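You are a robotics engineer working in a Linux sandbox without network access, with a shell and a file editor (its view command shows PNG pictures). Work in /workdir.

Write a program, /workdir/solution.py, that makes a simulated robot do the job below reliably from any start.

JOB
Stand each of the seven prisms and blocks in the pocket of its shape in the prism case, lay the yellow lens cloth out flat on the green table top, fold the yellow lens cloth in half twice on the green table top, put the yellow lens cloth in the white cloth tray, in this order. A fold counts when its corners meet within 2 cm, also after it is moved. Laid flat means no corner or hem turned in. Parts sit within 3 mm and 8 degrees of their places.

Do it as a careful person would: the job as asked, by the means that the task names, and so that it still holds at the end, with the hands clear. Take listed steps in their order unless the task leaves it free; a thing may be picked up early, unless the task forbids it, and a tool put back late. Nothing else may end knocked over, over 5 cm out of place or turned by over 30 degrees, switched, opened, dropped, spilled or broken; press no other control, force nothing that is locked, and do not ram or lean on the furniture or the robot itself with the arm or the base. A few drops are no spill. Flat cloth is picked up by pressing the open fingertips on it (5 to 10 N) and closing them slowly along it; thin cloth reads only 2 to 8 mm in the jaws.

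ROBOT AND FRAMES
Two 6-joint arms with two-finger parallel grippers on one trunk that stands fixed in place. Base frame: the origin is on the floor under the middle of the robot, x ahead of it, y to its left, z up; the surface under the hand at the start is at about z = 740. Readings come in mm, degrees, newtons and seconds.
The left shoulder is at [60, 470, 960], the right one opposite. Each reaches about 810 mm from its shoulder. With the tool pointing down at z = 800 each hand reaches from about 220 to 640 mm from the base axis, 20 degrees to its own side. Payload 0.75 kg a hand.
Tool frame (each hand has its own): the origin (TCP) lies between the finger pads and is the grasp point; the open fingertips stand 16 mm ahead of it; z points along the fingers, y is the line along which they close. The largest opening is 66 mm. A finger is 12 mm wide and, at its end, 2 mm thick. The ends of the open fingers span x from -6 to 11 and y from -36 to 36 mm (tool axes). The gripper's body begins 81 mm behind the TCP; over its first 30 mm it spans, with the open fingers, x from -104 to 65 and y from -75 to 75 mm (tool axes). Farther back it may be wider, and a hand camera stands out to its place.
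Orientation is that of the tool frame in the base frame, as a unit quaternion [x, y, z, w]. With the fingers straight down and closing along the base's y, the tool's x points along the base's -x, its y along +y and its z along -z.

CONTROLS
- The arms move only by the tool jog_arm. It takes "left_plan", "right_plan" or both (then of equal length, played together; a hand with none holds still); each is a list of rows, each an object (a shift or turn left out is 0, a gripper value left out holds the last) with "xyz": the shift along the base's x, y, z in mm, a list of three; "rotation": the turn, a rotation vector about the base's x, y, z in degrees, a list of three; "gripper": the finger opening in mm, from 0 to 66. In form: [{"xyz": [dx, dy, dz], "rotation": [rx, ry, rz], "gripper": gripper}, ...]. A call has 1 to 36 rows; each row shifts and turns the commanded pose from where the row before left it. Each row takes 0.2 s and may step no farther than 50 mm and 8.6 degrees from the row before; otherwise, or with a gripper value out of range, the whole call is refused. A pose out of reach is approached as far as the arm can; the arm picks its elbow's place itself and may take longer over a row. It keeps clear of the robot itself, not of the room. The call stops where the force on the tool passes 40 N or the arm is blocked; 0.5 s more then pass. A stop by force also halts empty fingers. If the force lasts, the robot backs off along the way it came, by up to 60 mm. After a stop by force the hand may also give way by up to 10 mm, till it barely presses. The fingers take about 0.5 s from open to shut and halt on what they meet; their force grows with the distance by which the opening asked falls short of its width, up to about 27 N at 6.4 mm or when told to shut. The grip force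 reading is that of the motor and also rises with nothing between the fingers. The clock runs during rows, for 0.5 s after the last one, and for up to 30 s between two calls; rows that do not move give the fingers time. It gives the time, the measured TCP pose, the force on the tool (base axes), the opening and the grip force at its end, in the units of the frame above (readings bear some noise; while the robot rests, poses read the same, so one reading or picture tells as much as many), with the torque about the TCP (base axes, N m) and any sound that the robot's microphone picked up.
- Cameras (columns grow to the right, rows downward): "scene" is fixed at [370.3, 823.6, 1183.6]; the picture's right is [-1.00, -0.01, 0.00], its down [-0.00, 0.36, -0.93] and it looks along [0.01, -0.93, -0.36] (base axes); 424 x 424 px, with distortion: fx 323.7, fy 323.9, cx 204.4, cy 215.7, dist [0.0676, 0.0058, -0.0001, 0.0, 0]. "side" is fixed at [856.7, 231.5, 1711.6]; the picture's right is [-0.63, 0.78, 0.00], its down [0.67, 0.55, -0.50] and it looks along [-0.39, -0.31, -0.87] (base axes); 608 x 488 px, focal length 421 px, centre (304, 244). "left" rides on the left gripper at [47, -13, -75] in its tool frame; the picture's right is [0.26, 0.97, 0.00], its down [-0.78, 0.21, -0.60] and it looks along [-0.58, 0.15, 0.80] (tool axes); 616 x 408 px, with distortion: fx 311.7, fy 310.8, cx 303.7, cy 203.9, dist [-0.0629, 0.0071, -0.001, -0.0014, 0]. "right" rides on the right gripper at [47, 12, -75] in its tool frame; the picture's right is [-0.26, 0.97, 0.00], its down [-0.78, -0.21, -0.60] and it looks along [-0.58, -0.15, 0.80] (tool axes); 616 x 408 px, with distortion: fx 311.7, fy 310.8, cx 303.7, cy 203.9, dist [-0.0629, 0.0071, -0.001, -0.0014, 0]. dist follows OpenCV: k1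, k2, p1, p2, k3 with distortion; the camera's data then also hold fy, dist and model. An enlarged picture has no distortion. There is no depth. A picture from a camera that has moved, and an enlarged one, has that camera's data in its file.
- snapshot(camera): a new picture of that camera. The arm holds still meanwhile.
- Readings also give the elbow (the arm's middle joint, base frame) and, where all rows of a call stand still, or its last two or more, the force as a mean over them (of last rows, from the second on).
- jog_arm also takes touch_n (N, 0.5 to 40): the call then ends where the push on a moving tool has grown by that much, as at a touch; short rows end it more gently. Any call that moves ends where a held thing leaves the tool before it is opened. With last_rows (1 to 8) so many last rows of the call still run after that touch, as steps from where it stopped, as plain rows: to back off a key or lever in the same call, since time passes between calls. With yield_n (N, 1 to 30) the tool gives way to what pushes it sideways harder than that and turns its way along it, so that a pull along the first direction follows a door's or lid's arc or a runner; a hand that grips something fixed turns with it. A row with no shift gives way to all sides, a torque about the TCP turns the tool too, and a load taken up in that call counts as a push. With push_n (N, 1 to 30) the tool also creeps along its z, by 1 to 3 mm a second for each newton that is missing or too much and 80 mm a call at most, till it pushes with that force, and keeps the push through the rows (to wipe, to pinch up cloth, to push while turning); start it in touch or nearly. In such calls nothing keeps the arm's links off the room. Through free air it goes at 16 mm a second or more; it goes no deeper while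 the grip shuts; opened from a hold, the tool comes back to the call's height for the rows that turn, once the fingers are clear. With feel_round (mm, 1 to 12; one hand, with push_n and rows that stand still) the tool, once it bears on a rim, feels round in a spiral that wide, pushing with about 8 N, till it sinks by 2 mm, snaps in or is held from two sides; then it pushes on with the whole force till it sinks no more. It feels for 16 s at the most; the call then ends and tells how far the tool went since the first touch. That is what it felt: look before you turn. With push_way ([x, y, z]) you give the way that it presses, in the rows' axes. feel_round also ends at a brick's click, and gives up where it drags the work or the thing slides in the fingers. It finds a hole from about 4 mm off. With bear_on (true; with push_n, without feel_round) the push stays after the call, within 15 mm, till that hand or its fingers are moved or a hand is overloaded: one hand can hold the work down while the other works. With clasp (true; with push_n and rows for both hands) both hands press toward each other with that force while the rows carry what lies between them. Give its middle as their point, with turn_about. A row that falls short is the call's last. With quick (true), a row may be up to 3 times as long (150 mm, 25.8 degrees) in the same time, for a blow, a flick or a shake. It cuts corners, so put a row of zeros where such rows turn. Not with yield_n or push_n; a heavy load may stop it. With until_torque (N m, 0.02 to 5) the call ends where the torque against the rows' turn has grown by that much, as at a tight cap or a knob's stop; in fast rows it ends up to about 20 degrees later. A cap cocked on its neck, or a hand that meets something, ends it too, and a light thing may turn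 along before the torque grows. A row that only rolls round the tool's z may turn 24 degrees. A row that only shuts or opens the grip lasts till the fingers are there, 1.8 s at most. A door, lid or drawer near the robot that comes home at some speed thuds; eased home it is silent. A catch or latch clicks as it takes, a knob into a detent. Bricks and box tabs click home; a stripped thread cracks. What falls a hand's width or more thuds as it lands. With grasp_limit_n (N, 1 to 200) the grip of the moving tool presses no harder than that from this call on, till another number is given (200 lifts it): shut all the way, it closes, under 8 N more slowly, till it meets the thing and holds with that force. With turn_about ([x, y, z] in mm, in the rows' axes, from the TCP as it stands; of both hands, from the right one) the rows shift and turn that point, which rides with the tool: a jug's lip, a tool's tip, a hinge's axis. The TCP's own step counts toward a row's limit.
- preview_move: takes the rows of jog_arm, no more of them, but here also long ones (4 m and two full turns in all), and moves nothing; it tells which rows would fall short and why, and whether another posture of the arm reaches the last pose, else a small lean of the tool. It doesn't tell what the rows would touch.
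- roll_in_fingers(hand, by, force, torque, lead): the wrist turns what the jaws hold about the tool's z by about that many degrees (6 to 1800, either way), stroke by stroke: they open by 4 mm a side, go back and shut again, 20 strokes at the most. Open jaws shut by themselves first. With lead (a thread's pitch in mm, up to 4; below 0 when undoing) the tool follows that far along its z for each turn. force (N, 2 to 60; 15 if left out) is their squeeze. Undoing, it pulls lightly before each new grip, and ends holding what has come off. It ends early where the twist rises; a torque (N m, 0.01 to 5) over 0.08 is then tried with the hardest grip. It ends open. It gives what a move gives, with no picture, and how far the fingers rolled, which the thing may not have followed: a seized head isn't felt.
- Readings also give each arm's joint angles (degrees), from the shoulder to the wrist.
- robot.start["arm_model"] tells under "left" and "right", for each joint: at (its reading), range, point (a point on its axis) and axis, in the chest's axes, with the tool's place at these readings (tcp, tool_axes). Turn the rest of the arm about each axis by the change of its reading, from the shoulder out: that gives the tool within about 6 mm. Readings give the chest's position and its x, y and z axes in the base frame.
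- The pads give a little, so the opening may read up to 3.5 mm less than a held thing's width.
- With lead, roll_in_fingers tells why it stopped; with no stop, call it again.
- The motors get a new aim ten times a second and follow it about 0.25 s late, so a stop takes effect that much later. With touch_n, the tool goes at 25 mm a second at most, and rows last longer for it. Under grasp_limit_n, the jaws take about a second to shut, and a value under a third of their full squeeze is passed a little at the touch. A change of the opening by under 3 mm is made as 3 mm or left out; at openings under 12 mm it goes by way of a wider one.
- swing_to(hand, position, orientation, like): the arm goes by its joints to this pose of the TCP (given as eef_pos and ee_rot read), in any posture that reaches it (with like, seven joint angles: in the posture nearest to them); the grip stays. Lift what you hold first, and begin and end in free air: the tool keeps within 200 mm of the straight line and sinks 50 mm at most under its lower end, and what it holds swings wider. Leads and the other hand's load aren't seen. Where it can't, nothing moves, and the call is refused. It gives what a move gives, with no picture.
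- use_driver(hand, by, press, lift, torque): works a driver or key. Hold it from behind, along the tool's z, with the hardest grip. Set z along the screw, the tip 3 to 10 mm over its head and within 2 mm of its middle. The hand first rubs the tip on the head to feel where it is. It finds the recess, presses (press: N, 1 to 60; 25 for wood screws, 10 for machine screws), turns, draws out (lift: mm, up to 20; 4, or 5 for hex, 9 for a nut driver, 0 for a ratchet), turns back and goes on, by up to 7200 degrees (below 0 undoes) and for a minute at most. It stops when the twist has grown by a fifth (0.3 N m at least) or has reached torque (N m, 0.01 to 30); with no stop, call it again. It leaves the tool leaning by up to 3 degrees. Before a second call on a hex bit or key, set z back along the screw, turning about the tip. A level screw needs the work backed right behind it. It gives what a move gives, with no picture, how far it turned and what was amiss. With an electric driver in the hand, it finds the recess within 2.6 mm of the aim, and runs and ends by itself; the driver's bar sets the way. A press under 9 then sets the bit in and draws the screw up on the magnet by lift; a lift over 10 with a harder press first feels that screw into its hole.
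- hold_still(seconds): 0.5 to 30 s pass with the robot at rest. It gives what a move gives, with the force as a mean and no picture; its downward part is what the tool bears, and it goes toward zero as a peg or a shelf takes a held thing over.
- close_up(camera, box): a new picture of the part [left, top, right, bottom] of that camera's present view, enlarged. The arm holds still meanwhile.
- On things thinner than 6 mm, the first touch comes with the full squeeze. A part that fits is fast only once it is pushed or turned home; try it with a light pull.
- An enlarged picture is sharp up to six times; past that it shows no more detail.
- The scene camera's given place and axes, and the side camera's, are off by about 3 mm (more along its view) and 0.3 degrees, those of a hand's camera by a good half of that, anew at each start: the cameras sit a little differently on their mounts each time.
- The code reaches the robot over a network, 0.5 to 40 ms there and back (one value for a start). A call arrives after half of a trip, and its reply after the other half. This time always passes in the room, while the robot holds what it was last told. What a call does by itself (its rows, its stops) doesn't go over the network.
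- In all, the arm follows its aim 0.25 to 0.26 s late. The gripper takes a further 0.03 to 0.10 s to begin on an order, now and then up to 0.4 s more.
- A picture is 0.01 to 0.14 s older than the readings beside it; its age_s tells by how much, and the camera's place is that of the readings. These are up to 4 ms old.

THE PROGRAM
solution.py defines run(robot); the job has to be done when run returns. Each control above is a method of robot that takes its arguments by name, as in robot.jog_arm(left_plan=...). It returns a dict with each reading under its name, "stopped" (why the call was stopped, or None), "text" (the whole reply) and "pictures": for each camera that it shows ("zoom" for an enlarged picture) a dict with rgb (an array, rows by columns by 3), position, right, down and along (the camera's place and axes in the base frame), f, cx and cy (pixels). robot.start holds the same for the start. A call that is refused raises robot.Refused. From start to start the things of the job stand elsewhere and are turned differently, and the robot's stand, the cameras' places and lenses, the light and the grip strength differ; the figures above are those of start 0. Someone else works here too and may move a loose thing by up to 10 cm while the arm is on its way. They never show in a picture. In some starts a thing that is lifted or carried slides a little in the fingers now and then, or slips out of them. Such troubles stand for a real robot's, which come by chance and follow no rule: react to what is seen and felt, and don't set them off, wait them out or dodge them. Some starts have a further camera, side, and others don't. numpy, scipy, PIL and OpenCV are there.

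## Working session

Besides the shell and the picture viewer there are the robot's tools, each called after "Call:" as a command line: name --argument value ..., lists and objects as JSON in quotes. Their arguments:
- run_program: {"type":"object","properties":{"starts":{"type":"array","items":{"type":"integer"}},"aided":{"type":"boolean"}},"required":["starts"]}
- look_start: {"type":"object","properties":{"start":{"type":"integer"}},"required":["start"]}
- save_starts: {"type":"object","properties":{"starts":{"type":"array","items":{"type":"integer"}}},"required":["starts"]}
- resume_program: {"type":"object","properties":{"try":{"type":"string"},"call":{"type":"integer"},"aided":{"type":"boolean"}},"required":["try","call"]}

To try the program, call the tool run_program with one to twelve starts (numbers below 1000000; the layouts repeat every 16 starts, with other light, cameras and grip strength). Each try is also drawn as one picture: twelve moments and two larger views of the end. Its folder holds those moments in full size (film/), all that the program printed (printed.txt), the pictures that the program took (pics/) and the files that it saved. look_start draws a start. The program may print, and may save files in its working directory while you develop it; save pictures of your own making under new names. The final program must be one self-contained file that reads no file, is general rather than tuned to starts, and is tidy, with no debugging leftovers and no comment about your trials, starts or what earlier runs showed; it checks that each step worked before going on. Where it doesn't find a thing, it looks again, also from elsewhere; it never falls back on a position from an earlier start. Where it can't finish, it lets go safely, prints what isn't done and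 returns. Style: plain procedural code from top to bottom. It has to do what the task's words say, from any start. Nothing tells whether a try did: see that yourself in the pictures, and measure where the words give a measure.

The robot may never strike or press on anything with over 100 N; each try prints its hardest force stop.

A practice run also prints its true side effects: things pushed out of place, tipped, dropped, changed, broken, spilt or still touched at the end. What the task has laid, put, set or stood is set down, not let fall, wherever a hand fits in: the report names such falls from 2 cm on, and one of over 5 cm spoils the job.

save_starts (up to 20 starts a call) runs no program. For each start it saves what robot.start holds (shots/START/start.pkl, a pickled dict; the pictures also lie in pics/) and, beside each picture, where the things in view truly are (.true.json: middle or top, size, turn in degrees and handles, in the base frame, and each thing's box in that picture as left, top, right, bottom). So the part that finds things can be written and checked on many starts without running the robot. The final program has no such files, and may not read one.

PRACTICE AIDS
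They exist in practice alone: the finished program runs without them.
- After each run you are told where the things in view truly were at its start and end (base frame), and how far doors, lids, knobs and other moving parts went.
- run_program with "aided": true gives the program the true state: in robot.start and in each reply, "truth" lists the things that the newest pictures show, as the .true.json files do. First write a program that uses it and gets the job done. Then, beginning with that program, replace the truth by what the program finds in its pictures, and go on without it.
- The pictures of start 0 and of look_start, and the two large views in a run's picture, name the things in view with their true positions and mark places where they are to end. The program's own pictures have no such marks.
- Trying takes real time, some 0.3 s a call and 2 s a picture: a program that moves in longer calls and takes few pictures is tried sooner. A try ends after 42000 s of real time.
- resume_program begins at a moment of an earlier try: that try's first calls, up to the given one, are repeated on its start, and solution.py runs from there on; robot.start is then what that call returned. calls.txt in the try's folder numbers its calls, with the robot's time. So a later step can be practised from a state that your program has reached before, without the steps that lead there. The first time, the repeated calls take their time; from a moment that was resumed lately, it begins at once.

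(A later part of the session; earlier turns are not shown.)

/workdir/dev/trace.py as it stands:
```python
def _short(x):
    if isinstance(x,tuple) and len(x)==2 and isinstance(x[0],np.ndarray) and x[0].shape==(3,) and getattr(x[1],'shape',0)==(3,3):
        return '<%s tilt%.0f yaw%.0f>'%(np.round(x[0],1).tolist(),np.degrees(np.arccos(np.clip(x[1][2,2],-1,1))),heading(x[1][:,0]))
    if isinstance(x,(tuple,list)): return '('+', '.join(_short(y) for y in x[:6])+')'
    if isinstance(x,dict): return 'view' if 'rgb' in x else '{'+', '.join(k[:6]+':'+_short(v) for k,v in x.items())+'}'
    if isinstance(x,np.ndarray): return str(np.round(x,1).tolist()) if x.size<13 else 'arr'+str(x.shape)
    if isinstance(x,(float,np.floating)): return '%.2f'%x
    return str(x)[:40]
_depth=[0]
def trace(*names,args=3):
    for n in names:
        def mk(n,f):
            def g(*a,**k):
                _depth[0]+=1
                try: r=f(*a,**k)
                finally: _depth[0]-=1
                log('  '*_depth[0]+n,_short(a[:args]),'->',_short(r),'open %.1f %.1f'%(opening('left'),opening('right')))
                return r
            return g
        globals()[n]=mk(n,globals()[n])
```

```bash
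cd /workdir && cat src/87_folds.py src/88_job.py
```

```text
# ---------------------------------------------------------------- gripping the cloth by its faces

# How far inside the cloth's edge the fingertips lie in such a grip.
BITE = 22.0


def side_pose(hand, point, ahead, pitch, roll=0.0, gape=0.0):
    """The pose of a hand on its side that points across the heading `ahead`, with its lower fingertip on a point."""
    R = turn(2, ahead) @ turn(0, ACROSS[hand] * (90.0 - pitch)) @ pointing(0.0) @ turn(2, ACROSS[hand] * roll)
    return point - R @ (TIP - [0.0, (gape / 2 + 2.5) * ACROSS[hand] * np.cos(np.radians(roll)), 0.0]), R


def flattest_pose(hand, point, ahead, roll=0.0, gape=0.0, least=15):
    """The side pose with the least pitch that keeps the hand off the table and the things on it, rolled as far toward
    `roll` as the wrist goes."""
    points = things()
    points = points[np.abs(points - point).max(axis=1) < 260.0]
    for pitch in range(least, 73, 2):
        q = joints_for(hand, side_pose(hand, point, ahead, pitch, 0.0, gape), USUAL_WRIST)
        pose = side_pose(hand, point, ahead, pitch, roll if q is None else min(roll, 167.0 - q[5]), gape)
        if q is not None and apply(pose, BODY_CORNERS)[:, 2].min() > TABLE_Z + 12.0 and clearance(pose, max(gape, 20.0), points) > 7.0:
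            break
    return pose


def low_tip(hand):
    pose = tool(hand)
    return apply(pose, TIP - [0.0, (opening(hand) / 2 + 2.5) * np.sign(pose[1][2, 1]), 0.0])


def glide(goals):
    """Slide the lower fingertips along the table to these points."""
    for _ in range(3):
        shifts = {hand: lifted(point - low_tip(hand), 0.0) for hand, point in goals.items()}
        count = min(int(max(map(np.linalg.norm, shifts.values())) / 3.0), 33)
        if count > 1:
            rub({hand: [{"xyz": (shift / count).tolist()}] * count for hand, shift in shifts.items()}, 2.0)


def move_upper_fingers(hands, gape):
    """Open or shut hands that lie on their sides, so that the lower fingers stay where they are."""
    count, plans = int(max(abs(gape - opening(hand)) for hand in hands) / 6.0) + 1, {}
    for hand in hands:
        across = tool(hand)[1][:, 1]
        step = across * np.sign(across[2]) * (gape - opening(hand)) / 2 / count
        plans[hand + "_plan"] = [{"xyz": step.tolist(), "gripper": float(g)}
                                 for g in np.linspace(opening(hand), gape, count + 1)[1:]] + [{}, {}]
    take_readings(world["robot"].jog_arm(**plans))


def slip_under(mouths, ahead, depth=BITE - 2.0):
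    """Slide the lower fingers under the cloth's edge at these points."""
    inward = {hand: bearing(ahead + 90.0 * ACROSS[hand]) for hand in mouths}
    poses = {hand: shifted(flattest_pose(hand, mouth, ahead, 0.0, 66.0, 33), -14.0 * inward[hand]) for hand, mouth in mouths.items()}
    settle({hand: shifted(pose, 10.0 * UP) for hand, pose in poses.items()}, 1.5, 3)
    move({hand: [pose] for hand, pose in poses.items()}, 4.0)
    glide({hand: mouth + depth * inward[hand] for hand, mouth in mouths.items()})
    probe("in", list(mouths))


def shut_on(hands, ahead, most=4.0):
    """Raise the cloth a little on the lower fingers and shut the upper ones on it; anew where a wrinkle keeps them
    more than `most` apart. Tells whether all hands hold it."""
    move({hand: [flattest_pose(hand, lifted(low_tip(hand), TABLE_Z + 9.0), ahead, 0.0, opening(hand), 43)] for hand in hands}, 5.0)
    move_upper_fingers(hands, 0.0)
    for shift in (3.0, -6.0):
        thick = [hand for hand in hands if opening(hand) > most]
        if thick:
            log("  reseat", opening("left"), opening("right"))
            move_upper_fingers(thick, 22.0)
            slide_off(thick, [shift * bearing(ahead) + 4.0 * UP])
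            move_upper_fingers(thick, 0.0)
    probe("shut", hands)
    return all(map(has_cloth, hands))


def convey(ways):
    """Lead hands that hold the cloth through poses, going on where a wrinkle gives in the jaws. Tells whether they
    got through with it."""
    for _ in range(3):
        through = move(ways, 14.0)
        if through or not all(map(has_cloth, ways)):
            break
        ways = {hand: way[-1:] for hand, way in ways.items()}
    return through and all(map(has_cloth, ways))


def slip_out(hands, ahead):
    """Open hands that lie on their sides and draw them out of the cloth."""
    set_grips({hand: 16.0 for hand in hands}, 3)
    move({hand: [shifted(tool(hand), z * UP - out * bearing(ahead + 90.0 * ACROSS[hand])) for out, z in ((12, 0), (30, 4), (40, 50))]
          for hand in hands}, 8.0)


def ruck(points, ahead, draws):
    """Raise an arch in a side of the cloth: of two fingertips that press on it, the nearer is drawn toward the other."""
    chosen = next(joint_stances({
        hand: stances(hand, [(point, ahead + 90.0 * ACROSS[hand], lean, 0.2 * lean) for lean in (0, 15, 30, 40)], 50.0)
        for hand, point in points.items()}), None)
    if chosen is None:
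        return False
    come_down(chosen)
    rub({hand: [{"gripper": 50.0 - draws[hand] * k / 6, "xyz": (draws[hand] / 12 * bearing(ahead)).tolist()} for k in range(1, 7)]
         for hand in chosen}, 5.0)
    log("  rucked", draws, opening("left"), opening("right"))
    return slide_off(chosen, [45.0 * UP])


def border_along(view, origin, along, inward):
    """Where a view shows the cloth to begin, as points whose x and y run from `origin` along and into a side of it."""
    grid, fingers = grid_on((-35, -35), (125, 55), 0.5, 2.0), finger_mask(view)
    pixels = project(view, origin + grid @ [along, inward, UP])
    cloth = cv2.morphologyEx(np.uint8(cloth_mask(view) & ~fingers), cv2.MORPH_CLOSE, np.ones((9, 9)))
    yellow, plain = largest_patch(sample(cloth, pixels) > 0.5), sample(~fingers, pixels) > 0.5
    first, columns = yellow.argmax(axis=0), np.arange(grid.shape[1])
    return grid[first, columns][(first > 2) & plain[first - 3, columns]]


def find_mouth(view, origin, along, inward):
    """The arch in the side that runs from a corner of the cloth.

    Gives the point of the table under its crown, its height, and the length of the hem from the corner to the crown.
    """
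    hem = border_along(view, origin, along, inward)
    if len(hem) < 120:
        return None, 0.0, 0.0
    hull = cv2.convexHull(np.float32(np.r_[hem[:, :2], hem[[0, -1], :2] + [0.0, 200.0]]))[:, 0]
    hull = hull[hull[:, 1] < 100.0]
    foot, eye = np.interp(hem[:, 0], *hull[hull[:, 0].argsort()].T), np.array([along, inward, UP]) @ (view["pose"][0] - origin)
    arch = eye + (hem - eye) * ((foot - eye[1]) / (hem[:, 1] - eye[1]))[:, None]
    corner = hull[(hull @ [1.0, 0.5]).argmin(), 0]
    steps = corner + np.arange(85.0)
    height = np.interp(steps, np.maximum.accumulate(arch[:, 0]), ndimage.median_filter(arch[:, 2], 5)) - 2.0
    crown = np.average(steps[20:], weights=(height[20:] - 0.55 * height[20:].max()).clip(1e-6))
    length = np.hypot(1.0, np.gradient(ndimage.gaussian_filter1d(height, 2.0)))[steps < crown].sum()
    log("  mouth", view["camera"], "corner %.0f crown %.0f foot %.0f height %.1f length %.0f" % (corner, crown, np.interp(crown, hem[:, 0], foot), np.interp(crown, steps, height), length))
    return origin + crown * along + np.interp(crown, hem[:, 0], foot) * inward, np.interp(crown, steps, height), length


def find_corner(view, origin, first, second):
    """A corner of the cloth near `origin`, from which its sides run in two directions, as a view shows it."""
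    sides, offset = (border_along(view, origin, first, second), border_along(view, origin, second, first)), np.zeros(2)
    for k in (0, 1) * 3:
        near = sides[k][np.abs(sides[k][:, 0] - offset[k] - 22.0) < 20.0, 1]
        offset[1 - k] = np.percentile(near, 25) if len(near) > 8 else 0.0
    log("  corner", view["camera"], offset, len(near), origin + offset @ [first, second])
    return origin + offset @ [first, second]


def take_corners(quad):
    """Grip both sides of the cloth by their faces, a little ahead of its near corners.

    Gives for each hand where its grip lay on the table, and how far ahead of the corner; None if one has failed.
    """
    ahead, lacking = heading(pose_of(quad)[1][:, 0]), HANDS
    sides = {hand: (lifted(quad[k], TABLE_Z), bearing(heading(side)), bearing(heading(side) + 90.0 * ACROSS[hand]))
             for hand, k, side in zip(HANDS, (1, 2), (quad[0] - quad[1], quad[3] - quad[2]))}
    hover = {hand: joints_for(hand, flattest_pose(hand, corner + 20.0 * (along - inward + UP), ahead, 0.0, 66.0, 33), USUAL_WRIST)
             for hand, (corner, along, inward) in sides.items()}
    if any(q is None for q in hover.values()):
        return None
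    for draw in (18.0, 25.0, 31.0):
        draws = {"left": draw, "right": draw + 6.0 * (sides_of(quad)[1] < 0.7 * CLOTH_SIDE)}
        if not ruck({hand: np.dot([1.0, 35.0, 12.0], sides[hand]) for hand in lacking}, ahead, draws):
            return None
        swing_all(hover, TABLE_Z + 45.0)
        world["tag"] = "film:hover"
        found = {hand: find_mouth(look(hand), *sides[hand]) for hand in HANDS}
        world["tag"] = None
        lacking = [hand for hand in HANDS if found[hand][1] < 5.0]
        if not lacking:
            break
    else:
        return None
    slip_under({hand: mouth for hand, (mouth, _, _) in found.items()}, ahead)
    if not shut_on(HANDS, ahead):
        slip_out(HANDS, ahead)
        return None
    return {hand: (mouth + BITE * sides[hand][2], length - 2.0) for hand, (mouth, _, length) in found.items()}


# ---------------------------------------------------------------- folding and stowing the cloth

def see_quadrangle():
    """The cloth's outline and its quadrangle, seen from above; two times None if there is none."""
    outline = see_cloth()
    return outline, None if outline is None else quadrangle(outline, 0.0)


def measures(quad, outline, depth, length):
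    """Tells whether the cloth is a rectangle of about this depth, ahead of the robot, and this length."""
    excess = sides_of(quad) - [depth, length, depth, length]
    stray = shape_of(outline, [{"at": corner} for corner in quad])[1]
    log("MEASURES", sides_of(quad).round(), round(stray))
    return excess.min() > -22.0 and excess.max() < 18.0 and stray < 18.0


def half_circle(first, last, angles):
    """Points of the upright half circle from one point of the table to another."""
    middle, half = (first + last) / 2, (last - first) / 2
    return [middle - x * half + (0.9 * z * np.linalg.norm(half) + 13.0) * UP for x, z, _ in map(bearing, angles)]


def turn_page(quad, grips):
    """Lay the held near corners of the cloth on its far ones, rolling the hands over. Tells whether they got through."""
    (forward, left, _), ahead = pose_of(quad)[1].T, heading(pose_of(quad)[1][:, 0])
    excess = max(1.5 * (reach_to(hand, quad[k]) - 660.0) for hand, k in zip(HANDS, (0, 3)))
    pull = np.clip(max(excess, quad[:, 0].max() - 520.0), 0.0, max(quad[:, 0].min() - 195.0, 0.0)) * forward
    first = {hand: point - pull for hand, (point, _) in grips.items()}
    far = {hand: lifted(quad[k], TABLE_Z) - pull for hand, k in zip(HANDS, (0, 3))}

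    def poses(angles, rolls, least=15):
        goals = {hand: far[hand] - length * forward + ACROSS[hand] * BITE * left for hand, (_, length) in grips.items()}
        line = goals["left"] - goals["right"]
        excess = np.linalg.norm(line) - np.linalg.norm(first["left"] - first["right"])
        strain = (excess - np.clip(excess, -8.0, 8.0)) / 2 * unit(line)
        log("  goals", goals, strain)
        return {hand: [flattest_pose(hand, point, ahead, roll, 0.0, least)
                       for point, roll in zip(half_circle(first[hand], goals[hand] + ACROSS[hand] * strain, angles), rolls)] for hand in HANDS}

    if not convey({hand: [flattest_pose(hand, first[hand] + shift, ahead, roll)
                         for shift, roll in ((pull + 30.0 * UP, 10.0), (42.0 * UP, 20.0))] for hand in HANDS}):
        return False
    if not convey(poses((45, 70, 90), (45, 70, 90))):
        return False
    probe("turn90", HANDS)
    if not (convey(poses((112, 135), (108, 126))) and convey(poses([157], [138], 37))):
        return False
    probe("look", [])
    far = {hand: find_corner(look(hand), corner + 2.0 * UP, -forward, ACROSS[hand] * left) - 2.0 * UP for hand, corner in far.items()}
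    convey(poses((135, 120), (170, 205)))
    probe("flipped", HANDS)
    landing = poses((145, 165, 180), (195, 185, 180))
    if not convey(landing):
        return False
    settle({hand: way[-1] for hand, way in landing.items()}, 1.5, 2)
    probe("landed", HANDS)
    slip_out(HANDS, ahead)
    world["cloth"] = (far["left"] + far["right"]) / 2 - CLOTH_SIDE / 4 * forward
    return True


def hold_down(point, yaw, beside):
    """Press the left fingertips on the cloth, clear of the right hand's stance `beside`. Tells whether they bear."""
    options = [(point + 2.5 * UP, yaw + off, lean, 0.2 * abs(off)) for off in (0, 15, 30) for lean in (20, 30, 40, 47)]
    for way in stances("left", options, 46.0):
        if apart({"left": way, "right": beside}) > 20.0:
            come_down({"left": way})
            rub({"left": [{}]}, 5.0, bear_on=True)
            return True
    return False


def scoop(spot):
    """Slide a right finger under a fold, while the left hand holds the cloth down, and grip all its layers.

    Gives the fingertips' place in the frame of that spot, or None.
    """
    ahead = spot["inward"] - 90.0
    over, under = (joints_for("right", side_pose("right", point, ahead, 33.0, 0.0, 66.0), USUAL_WRIST)
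                   for point in (pinch_point(spot, -20.0) + 50.0 * UP, pinch_point(spot, 26.0)))
    if over is None or under is None or not swing("right", over, TABLE_Z + 45.0, grip=66.0):
        return None
    if not hold_down(pinch_point(spot, 80.0), ahead - 90.0, {"q": under, "pose": tool_at("right", under), "gape": 66.0}):
        return None
    slip_under({"right": pinch_point(spot, -5.0)}, ahead, 31.0)
    slide_off(["left"], [40.0 * UP, 70.0 * (UP + bearing(spot["inward"]))])
    if shut_on(["right"], ahead, 10.0):
        return apply(inverse(frame_of(spot)), lifted(tip("right"), TABLE_Z))
    slip_out(["right"], ahead)
    return None


def stow(quad):
    """Take the packet by its right side and draw it over the rim into the tray. Tells whether the hand got through."""
    spine, tray = on_side(quad, 2), world["tray"]
    bite = scoop(spine)
    if bite is None:
        return False
    inward = spine["inward"] + wrap(heading(tray[1][:, 0]) - spine["inward"], 90.0)
    goal = compose((tray[0], turn(2, inward)), (np.array([bite[0] - sides_of(quad)[[1, 3]].mean() / 2, bite[1], 0.0]), np.eye(3)))

    def poses(frame, steps):
        return [side_pose("right", apply(frame, [x, 0.0, z]), heading(frame[1][:, 0]) - 90.0, pitch, 0.0, opening("right"))
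                for x, z, pitch in steps]

    way = poses((low_tip("right"), turn(2, spine["inward"])), [(-25, 38, 45)])
    way += poses(goal, ((170, 50, 45), (20, 48, 45), (4, 36, 50), (0, 5, 58)))
    world["cloth"] = tray[0]
    if not convey({"right": way}):
        return False
    probe("down", ["right"])
    move_upper_fingers(["right"], 24.0)
    move({"right": poses(goal, ((-10, 4, 70), (-26, 5, 88)))}, 5.0)
    probe("back", ["right"])
    return slide_off(["right"], [60.0 * UP])


def see_tray():
    """Find the tray anew, where it was or elsewhere. Tells whether it was found."""
    views = []
    for spot in (world["tray"][0], (420, -250), (420, -500), (420, 30)):
        views += watch(spot)
        found = find_tray(views)
        if found:
            world["tray"] = found
            return True
    return False


def shift_tray(travel):
    """Push the tray along the table, and keep count of how far it has been pushed."""
    before = world["tray"]
    step_aside(["left"])
    push_tray(travel)
    world["tray"] = shifted(before, travel)
    see_tray()
    error = world["tray"][0] - before[0] - travel
    log("tray", world["tray"][0], heading(world["tray"][1][:, 0]), error)
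    world["pushed"] = world["pushed"] + travel + error


def clear_place():
    """Push the tray aside and choose a place for the flat cloth. Tells whether the tray was found."""
    views = watch((420, -350)) + watch((420, 30))
    cloth, green, seen = chart(views)
    world.update(pushed=np.zeros(3), tray=find_tray(views),
                 cloth=MAP[cloth].mean(axis=0) if cloth.any() else np.array([580.0, -300.0, TABLE_Z]))
    if world["tray"] is None:
        world["tray"] = np.array([420.0, -400.0, TABLE_Z]), np.eye(3)
        if not see_tray():
            return False
    vacated = region_of(rectangle(world["tray"], TRAY_SIDE + 50.0, TRAY_SIDE + 50.0))
    room = depth_in(ndimage.binary_closing(green | cloth | vacated | ~seen, np.ones((3, 3))))
    world["place"] = choose_place(room)
    log("place", world["place"][0], heading(world["place"][1][:, 0]), "tray", world["tray"][0], heading(world["tray"][1][:, 0]))
    make_room()
    return True


def make_room():
    """Push the tray to the right of the cloth's place, if it does not stand there."""
    border = world["place"][0][1] - CLOTH_SIDE / 2 - 155.0
    for _ in range(3):
        x, excess = world["tray"][0][0], rectangle(world["tray"], TRAY_SIDE, TRAY_SIDE)[:, 1].max() - border
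        if excess > 12.0:
            shift_tray(np.array([np.clip(x, 370.0, 420.0) - x, -excess, 0.0]))


def bring(goal, depth, width, twist=0.0):
    """Slide the cloth to a point, square to the robot, after a turn by `twist`. Gives its quadrangle there, or None if it
    has not got these measures then."""
    for _ in range(3):
        outline, quad = see_quadrangle()
        if outline is None:
            return None
        here, there = pose_of(quad), (goal, turn(2, twist))
        off = here[0] - goal
        if (-25.0 < off[0] < 60.0 and abs(off[1]) < 28.0 and gap(here, there)[1] < 9.0) or not slide(here, there):
            break
        twist = 0.0
    else:
        outline, quad = see_quadrangle()
    return quad if outline is not None and measures(quad, outline, depth, width) else None


def fold(goal, width, twist=0.0):
    """Fold the cloth in half at a point of the table, after a turn by `twist`. Tells whether it has half its depth then."""
    for attempt in range(3):
        quad = bring(goal, CLOTH_SIDE, width, twist * (attempt == 0))
        result("brought")
        checkpoint("brought%d" % width)
        if quad is None:
            return False
        bites = take_corners(quad)
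        log("bites", bites, opening("left"), opening("right"))
        if bites:
            break
    if not (bites and turn_page(quad, bites)):
        return False
    outline, quad = see_quadrangle()
    return outline is not None and measures(quad, outline, CLOTH_SIDE / 2, width)


def make_strip():
    if spread_cloth() is None:
        return "laying the cloth flat"
    result("flat")
    checkpoint("flat")
    return first_fold()


def first_fold():
    done = fold(world["place"][0], CLOTH_SIDE)
    result("fold1")
    checkpoint("strip")
    return None if done else "the first fold"


def make_packet():
    done = fold(np.maximum(world["place"][0], [405.0, -125.0, 0.0]), CLOTH_SIDE / 2, 90.0)
    result("fold2")
    checkpoint("packet")
    return None if done else "the second fold"


def stow_packet():
    see_tray()
    make_room()
    for _ in range(3):
        outline, quad = see_quadrangle()
        if outline is None or not measures(quad, outline, CLOTH_SIDE / 2, CLOTH_SIDE / 2):
            return "the second fold"
        if stow(quad):
            break
    else:
        return "putting the cloth in the tray"
    outline, quad = see_quadrangle()
    result("stowed")
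    checkpoint("stowed")
    measures(quad, outline, CLOTH_SIDE / 2, CLOTH_SIDE / 2)
    return None


def fold_and_stow():
    """One go at the cloth, from whatever state it is in. Gives the step that failed, or None."""
    return make_strip() or make_packet() or stow_packet()
```

```bash
cd /workdir && cat dev/n2.py dev/cj.py dev/e75.py dev/mk.sh dev/full.py
```

```text
def sweeping_stances(hand, first, last):
    """Stances on a point from which the shut fingertips can be drawn to another; the best first."""
    outward = heading(last - world[hand]["shoulder"])
    ways = stances(hand, [(last, outward + off, lean, 0.05 * abs(off) + 0.3 * abs(lean))
                          for off in (0, -30, 30, -60, 60) for lean in (-15, 0, 15, 30, 42)])
    for way in ways:
        way["pose"] = shifted(way["pose"], first - last)
        way["q"], awkward = effort(hand, way["pose"])
        way["cost"] += awkward + effort(hand, shifted(way["pose"], 45.0 * UP))[1]
    return sorted((way for way in ways if way["cost"] < np.inf), key=lambda way: way["cost"])


def smooth(corner, force=1.5, depth=90.0):
    """Stroke outward over a corner with one hand, while the other holds the middle of the cloth down."""
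    pin, first, last = (pinch_point(corner, d) + 2.0 * UP for d in (250.0, depth, -8.0))
    for hand, other in itertools.permutations(sorted(HANDS, key=lambda hand: reach_to(hand, last) - reach_to(hand, pin))):
        chosen = next(joint_stances({hand: sweeping_stances(hand, first, last), other: sweeping_stances(other, pin, pin)}), None)
        if chosen:
            log(' smooth',hand,{h[0]:(round(w['yaw']),w['lean']) for h,w in chosen.items()},first,last)
            come_down(chosen)
            rub({other: [{}]}, 10.0, bear_on=True)
            if FILM:
                for _ in range(3):
                    rub({hand: [{"xyz": ((last - first) / 18).tolist()}] * (10 if _==0 else 4)}, force); probe('sweep',[hand])
            else:
                rub({hand: [{"xyz": ((last - first) / 18).tolist()}] * 18}, force)
            slide_off(HANDS, [40.0 * UP])
            return True
    log('NO STANCE')
    return False
FILM=True
def state(tag):
    o=see_cloth(); q=quadrangle(o,0.); T=TC(); s=''
    for j in range(4):
        k=np.linalg.norm(q-T[j,:2],axis=1).argmin(); c=corner_of(o,q,k)
        s+=' | %d d%2d z%2d s%2d b%2d'%(k,np.linalg.norm(q[k]-T[j,:2]),T[j,2]-740,c['short'],c['blunt'])
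    log('STATE',tag,TRUTH['yellow lens cloth']['lies_open'],s,np.linalg.norm(T-np.roll(T,1,0),axis=1).round()); return o,q

def dab(corner, depth=56.0, gape=16.0, hop=6.0):
    out, axis = -bearing(corner["inward"]), bearing(corner["inward"] + 90.0)
    hand = bear_on(pinch_point(corner, depth), (heading(axis), heading(-axis)), gape, depth * out)
    if hand:
        rub({hand: [{}]}, 3.0)
        base=tool(hand); log('  base',tip(hand),'level %.1f'%np.degrees(base[1][2,1]))
        poses=[shifted(base, (7.0*k+s)*out + z*UP) for k in range(int(depth/7)-1) for s,z in ((0,hop),(7,hop),(7,-4),(7,-4))]
        follow({hand: [joints_for(hand,p) for p in poses]})
        probe("dabbed", [hand])
        slide_off([hand], [40.0 * UP])

def walk(corner, depth=56.0, rock=8.0, step=9.0):
    out, axis = -bearing(corner["inward"]), bearing(corner["inward"] + 90.0)
    hand = bear_on(pinch_point(corner, depth), (heading(axis), heading(-axis)), 14.0, depth * out)
    if hand:
        def tilt(a): return {"rotation": (a * axis).tolist()}
        def gape(g): return {"xyz": (step / 2 * out).tolist(), "gripper": g}
        cycle=[tilt(rock),{},gape(14.0+step),{},tilt(-rock),{},tilt(-rock),{},gape(14.0),{},tilt(rock)]
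        for _ in range(2):
            rub({hand: cycle*3}, 3.0, turn_about=(tool(hand)[1] @ TIP).tolist())
            log('  level %.1f'%np.degrees(tool(hand)[1][2,1]))
            probe("walked", [hand])
        slide_off([hand], [40.0 * UP])

def ruck2(points, ahead, draw, roll, force, span=56.0):
    chosen = next(joint_stances({
        hand: stances(hand, [(point, ahead + 90.0 * ACROSS[hand], lean, 0.2 * lean) for lean in (0, 15, 30, 40)], span)
        for hand, point in points.items()}), None)
    for way in chosen.values():
        p,R=way['pose']; Q=to_matrix(roll*bearing(ahead+90.))@R; way['pose']=(p+(R-Q)@TIP+2*UP,Q)
    come_down(chosen)
    rub({hand: [{}] for hand in chosen}, force)
    lv=lambda: {h[0]:(tip(h).round(1).tolist(),round(float(np.degrees(tool(h)[1][2,1]*np.sign(tool(h)[1][0,1]))),1),opening(h),world['readings'][h+'_force'][2]) for h in chosen}
    log('ruck',roll,force,[w['lean'] for w in chosen.values()],lv())
    rub({hand: [{"gripper": span - draw * k / 6, "xyz": (draw / 12 * bearing(ahead)).tolist()} for k in range(1, 7)]+[{}]
         for hand in chosen}, force)
    log('   ',lv()); world['tag']='film:r%+.1f'%roll
    for h in chosen: look(h)
    slide_off(chosen, [25.0 * UP]); world['tag']='film:up'
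    for h in chosen: look(h)
    world['tag']=None; slide_off(chosen, [25.0 * UP])

def scrape(quad, over=55.0):
    first=pose_of(quad); last=(np.array([230.0+145-over,first[0][1],TABLE_Z]),np.eye(3)); back=(np.array([420.,first[0][1],TABLE_Z]),np.eye(3))
    frames = [blend(first, last, t) for t in np.linspace(0.0, 1.0, 13)]
    chosen = next(joint_stances({hand: sliding_stances(hand, [-50.0, -100.0 * ACROSS[hand], 0.0], frames) for hand in HANDS}), None)
    come_down(chosen)
    def go(frames): rub({hand: rows_through([compose(frame, way["own"]) for frame in frames]) for hand, way in chosen.items()}, 2.0); probe('scr',HANDS)
    go(frames)
    frames = [blend(last, back, t) for t in np.linspace(0.0, 1.0, 21)]
    go(frames[:6]); go(frames[5:10]); go(frames[9:])
    slide_off(HANDS, [40.0 * UP])
trace('calibrate_arm','pinch','lay_down','push_tray','slide','turn_page','scoop','stow',args=0)
def TC(): return np.array(TRUTH['yellow lens cloth']['own_corners'])
def own():
    t=TRUTH.get('yellow lens cloth'); return t and (np.array(t['own_corners']).astype(int).tolist(),t['lies_open'],t['top_z'])
_pw=plan_way
def plan_way(*a):
    r=_pw(*a)
    if r is None: log('NO PLAN')
    return r
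_sc=see_cloth
def see_cloth():
    world['tag']='watch'; o=_sc(); world['tag']=None
    if o is not None:
        sides,stray=shape_of(o,four_corners(o,0.)); log('SEE area',area_of(o)/9e4,sides.round(),stray,own())
    return o
_insp=inspect
def inspect(ch):
    world['tag']='hover'; r=_insp(ch); world['tag']=None
    log(' inspect',{h[0]:(w['corner']['at'].round().tolist(),r and r[h]['at'].round().tolist(),round(w['yaw']),w['lean'],round(w['cost'])) for h,w in ch.items()}); return r
_pc=press_and_close
def press_and_close(ch):
    T=TC() if TRUTH else np.zeros((4,3)); _pc(ch)
    for h,w in ch.items():
        d=np.linalg.norm(T[:,:2]-w['corner']['at'],axis=1); k=d.argmin(); R=turn(2,-w['corner']['inward']); c=lifted(w['corner']['at'],TABLE_Z)
        log('PINCH',h[0],w['kind'],int(w['depth']),'off %d lean %d ang %d r %d'%(wrap(w['yaw']+90-w['corner']['inward'],180),w['lean'],w['corner']['angle'],reach_to(h,c)),'k%d d%d z%d'%(k,d[k],T[k,2]-741),'open',opening(h),'touch',(R@(w.get('touch',c)-c))[:2].round(),'pin',(R@(tip(h)-c))[:2].round())
PROBE=[True]
def probe(tag,hands):
    if not PROBE[0]: return
    world['tag']='film:'+tag
    for h in hands: look(h)
    if tag!='look': look('scene',box_corners(lifted(TC().mean(0),770),[130,160,40]))
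    world['tag']='film:look' if tag=='look' else None
    if tag!='look': log('  probe',tag,TC().astype(int).tolist(),{h[0]:(tip(h).round().astype(int).tolist(),opening(h)) for h in hands})
def result(tag):
    if not TRUTH: return
    T=TC(); D=np.linalg.norm(T[:,None]-T[None],axis=2); VIEWS[-1]['result']=tag
    log('RES',tag,'max %.0f'%D.max(),['%d/%d: %+.0f %+.0f %+.0f'%(i,j,*(T[i]-T[j])) for i in range(4) for j in range(i) if D[i,j]<80])
def prepare(robot):
    wake_up(robot); locate_case(); swing('right',rest('right'),grip=66.)
    calibrate_arm('left',['left']); swing('left',rest('left')); calibrate_arm('right',['left','right'])
    for n in OUTLINES:
        if n in TRUTH: world['loose'][n]=(np.array(TRUTH[n]['centre']),np.eye(3))
    clear_place(); checkpoint('cal')
def cloth_job(f=None):
    r=(f or fold_and_stow)(); log('FAILED',r); print(r)
    if r: put_down(world['place'])
    if not r and abs(world['pushed'][1])>15: see_tray(); shift_tray(-world['pushed']); log('pushed',world['pushed'])
    result('end')
def run(robot): dev_run(robot,main)
_meas=measures
def measures(quad,outline,depth,length):
    r=_meas(quad,outline,depth,length); T=TC(); D=np.sort(np.linalg.norm(T[:,None]-T[None],axis=2),axis=1)
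    worst=D[:,1].max() if length>200 else D.max(); log('   verdict',r,'true %.0f'%worst); return r or worst<40
def main(robot):
    resume(robot); o,q=state('start'); probe('start',[]); scrape(q); o,q=state('scraped'); probe('scraped',[])
    for k in (1,2): walk(corner_of(o,q,k)); o,q=state('walked')
    probe('end',[])
#!/bin/bash
cd /workdir; cat src/*.py dev/hooks.py dev/trace.py "$@" > solution.py; python3 -m py_compile solution.py
dev/dup.sh
trace('next_transfer','pick','set_down','put_aside','insert','check_seats','stand_prisms',args=1)
def main(robot):
    wake_up(robot); locate_case(); swing('right',rest('right'),grip=66.)
    calibrate_arm('left',['left']); print('prisms',stand_prisms(),world['readings']['clock'])
    swing('left',rest('left')); calibrate_arm('right',['left','right'])
    checkpoint('prisms'); clear_place(); checkpoint('cal'); cloth_job()
```

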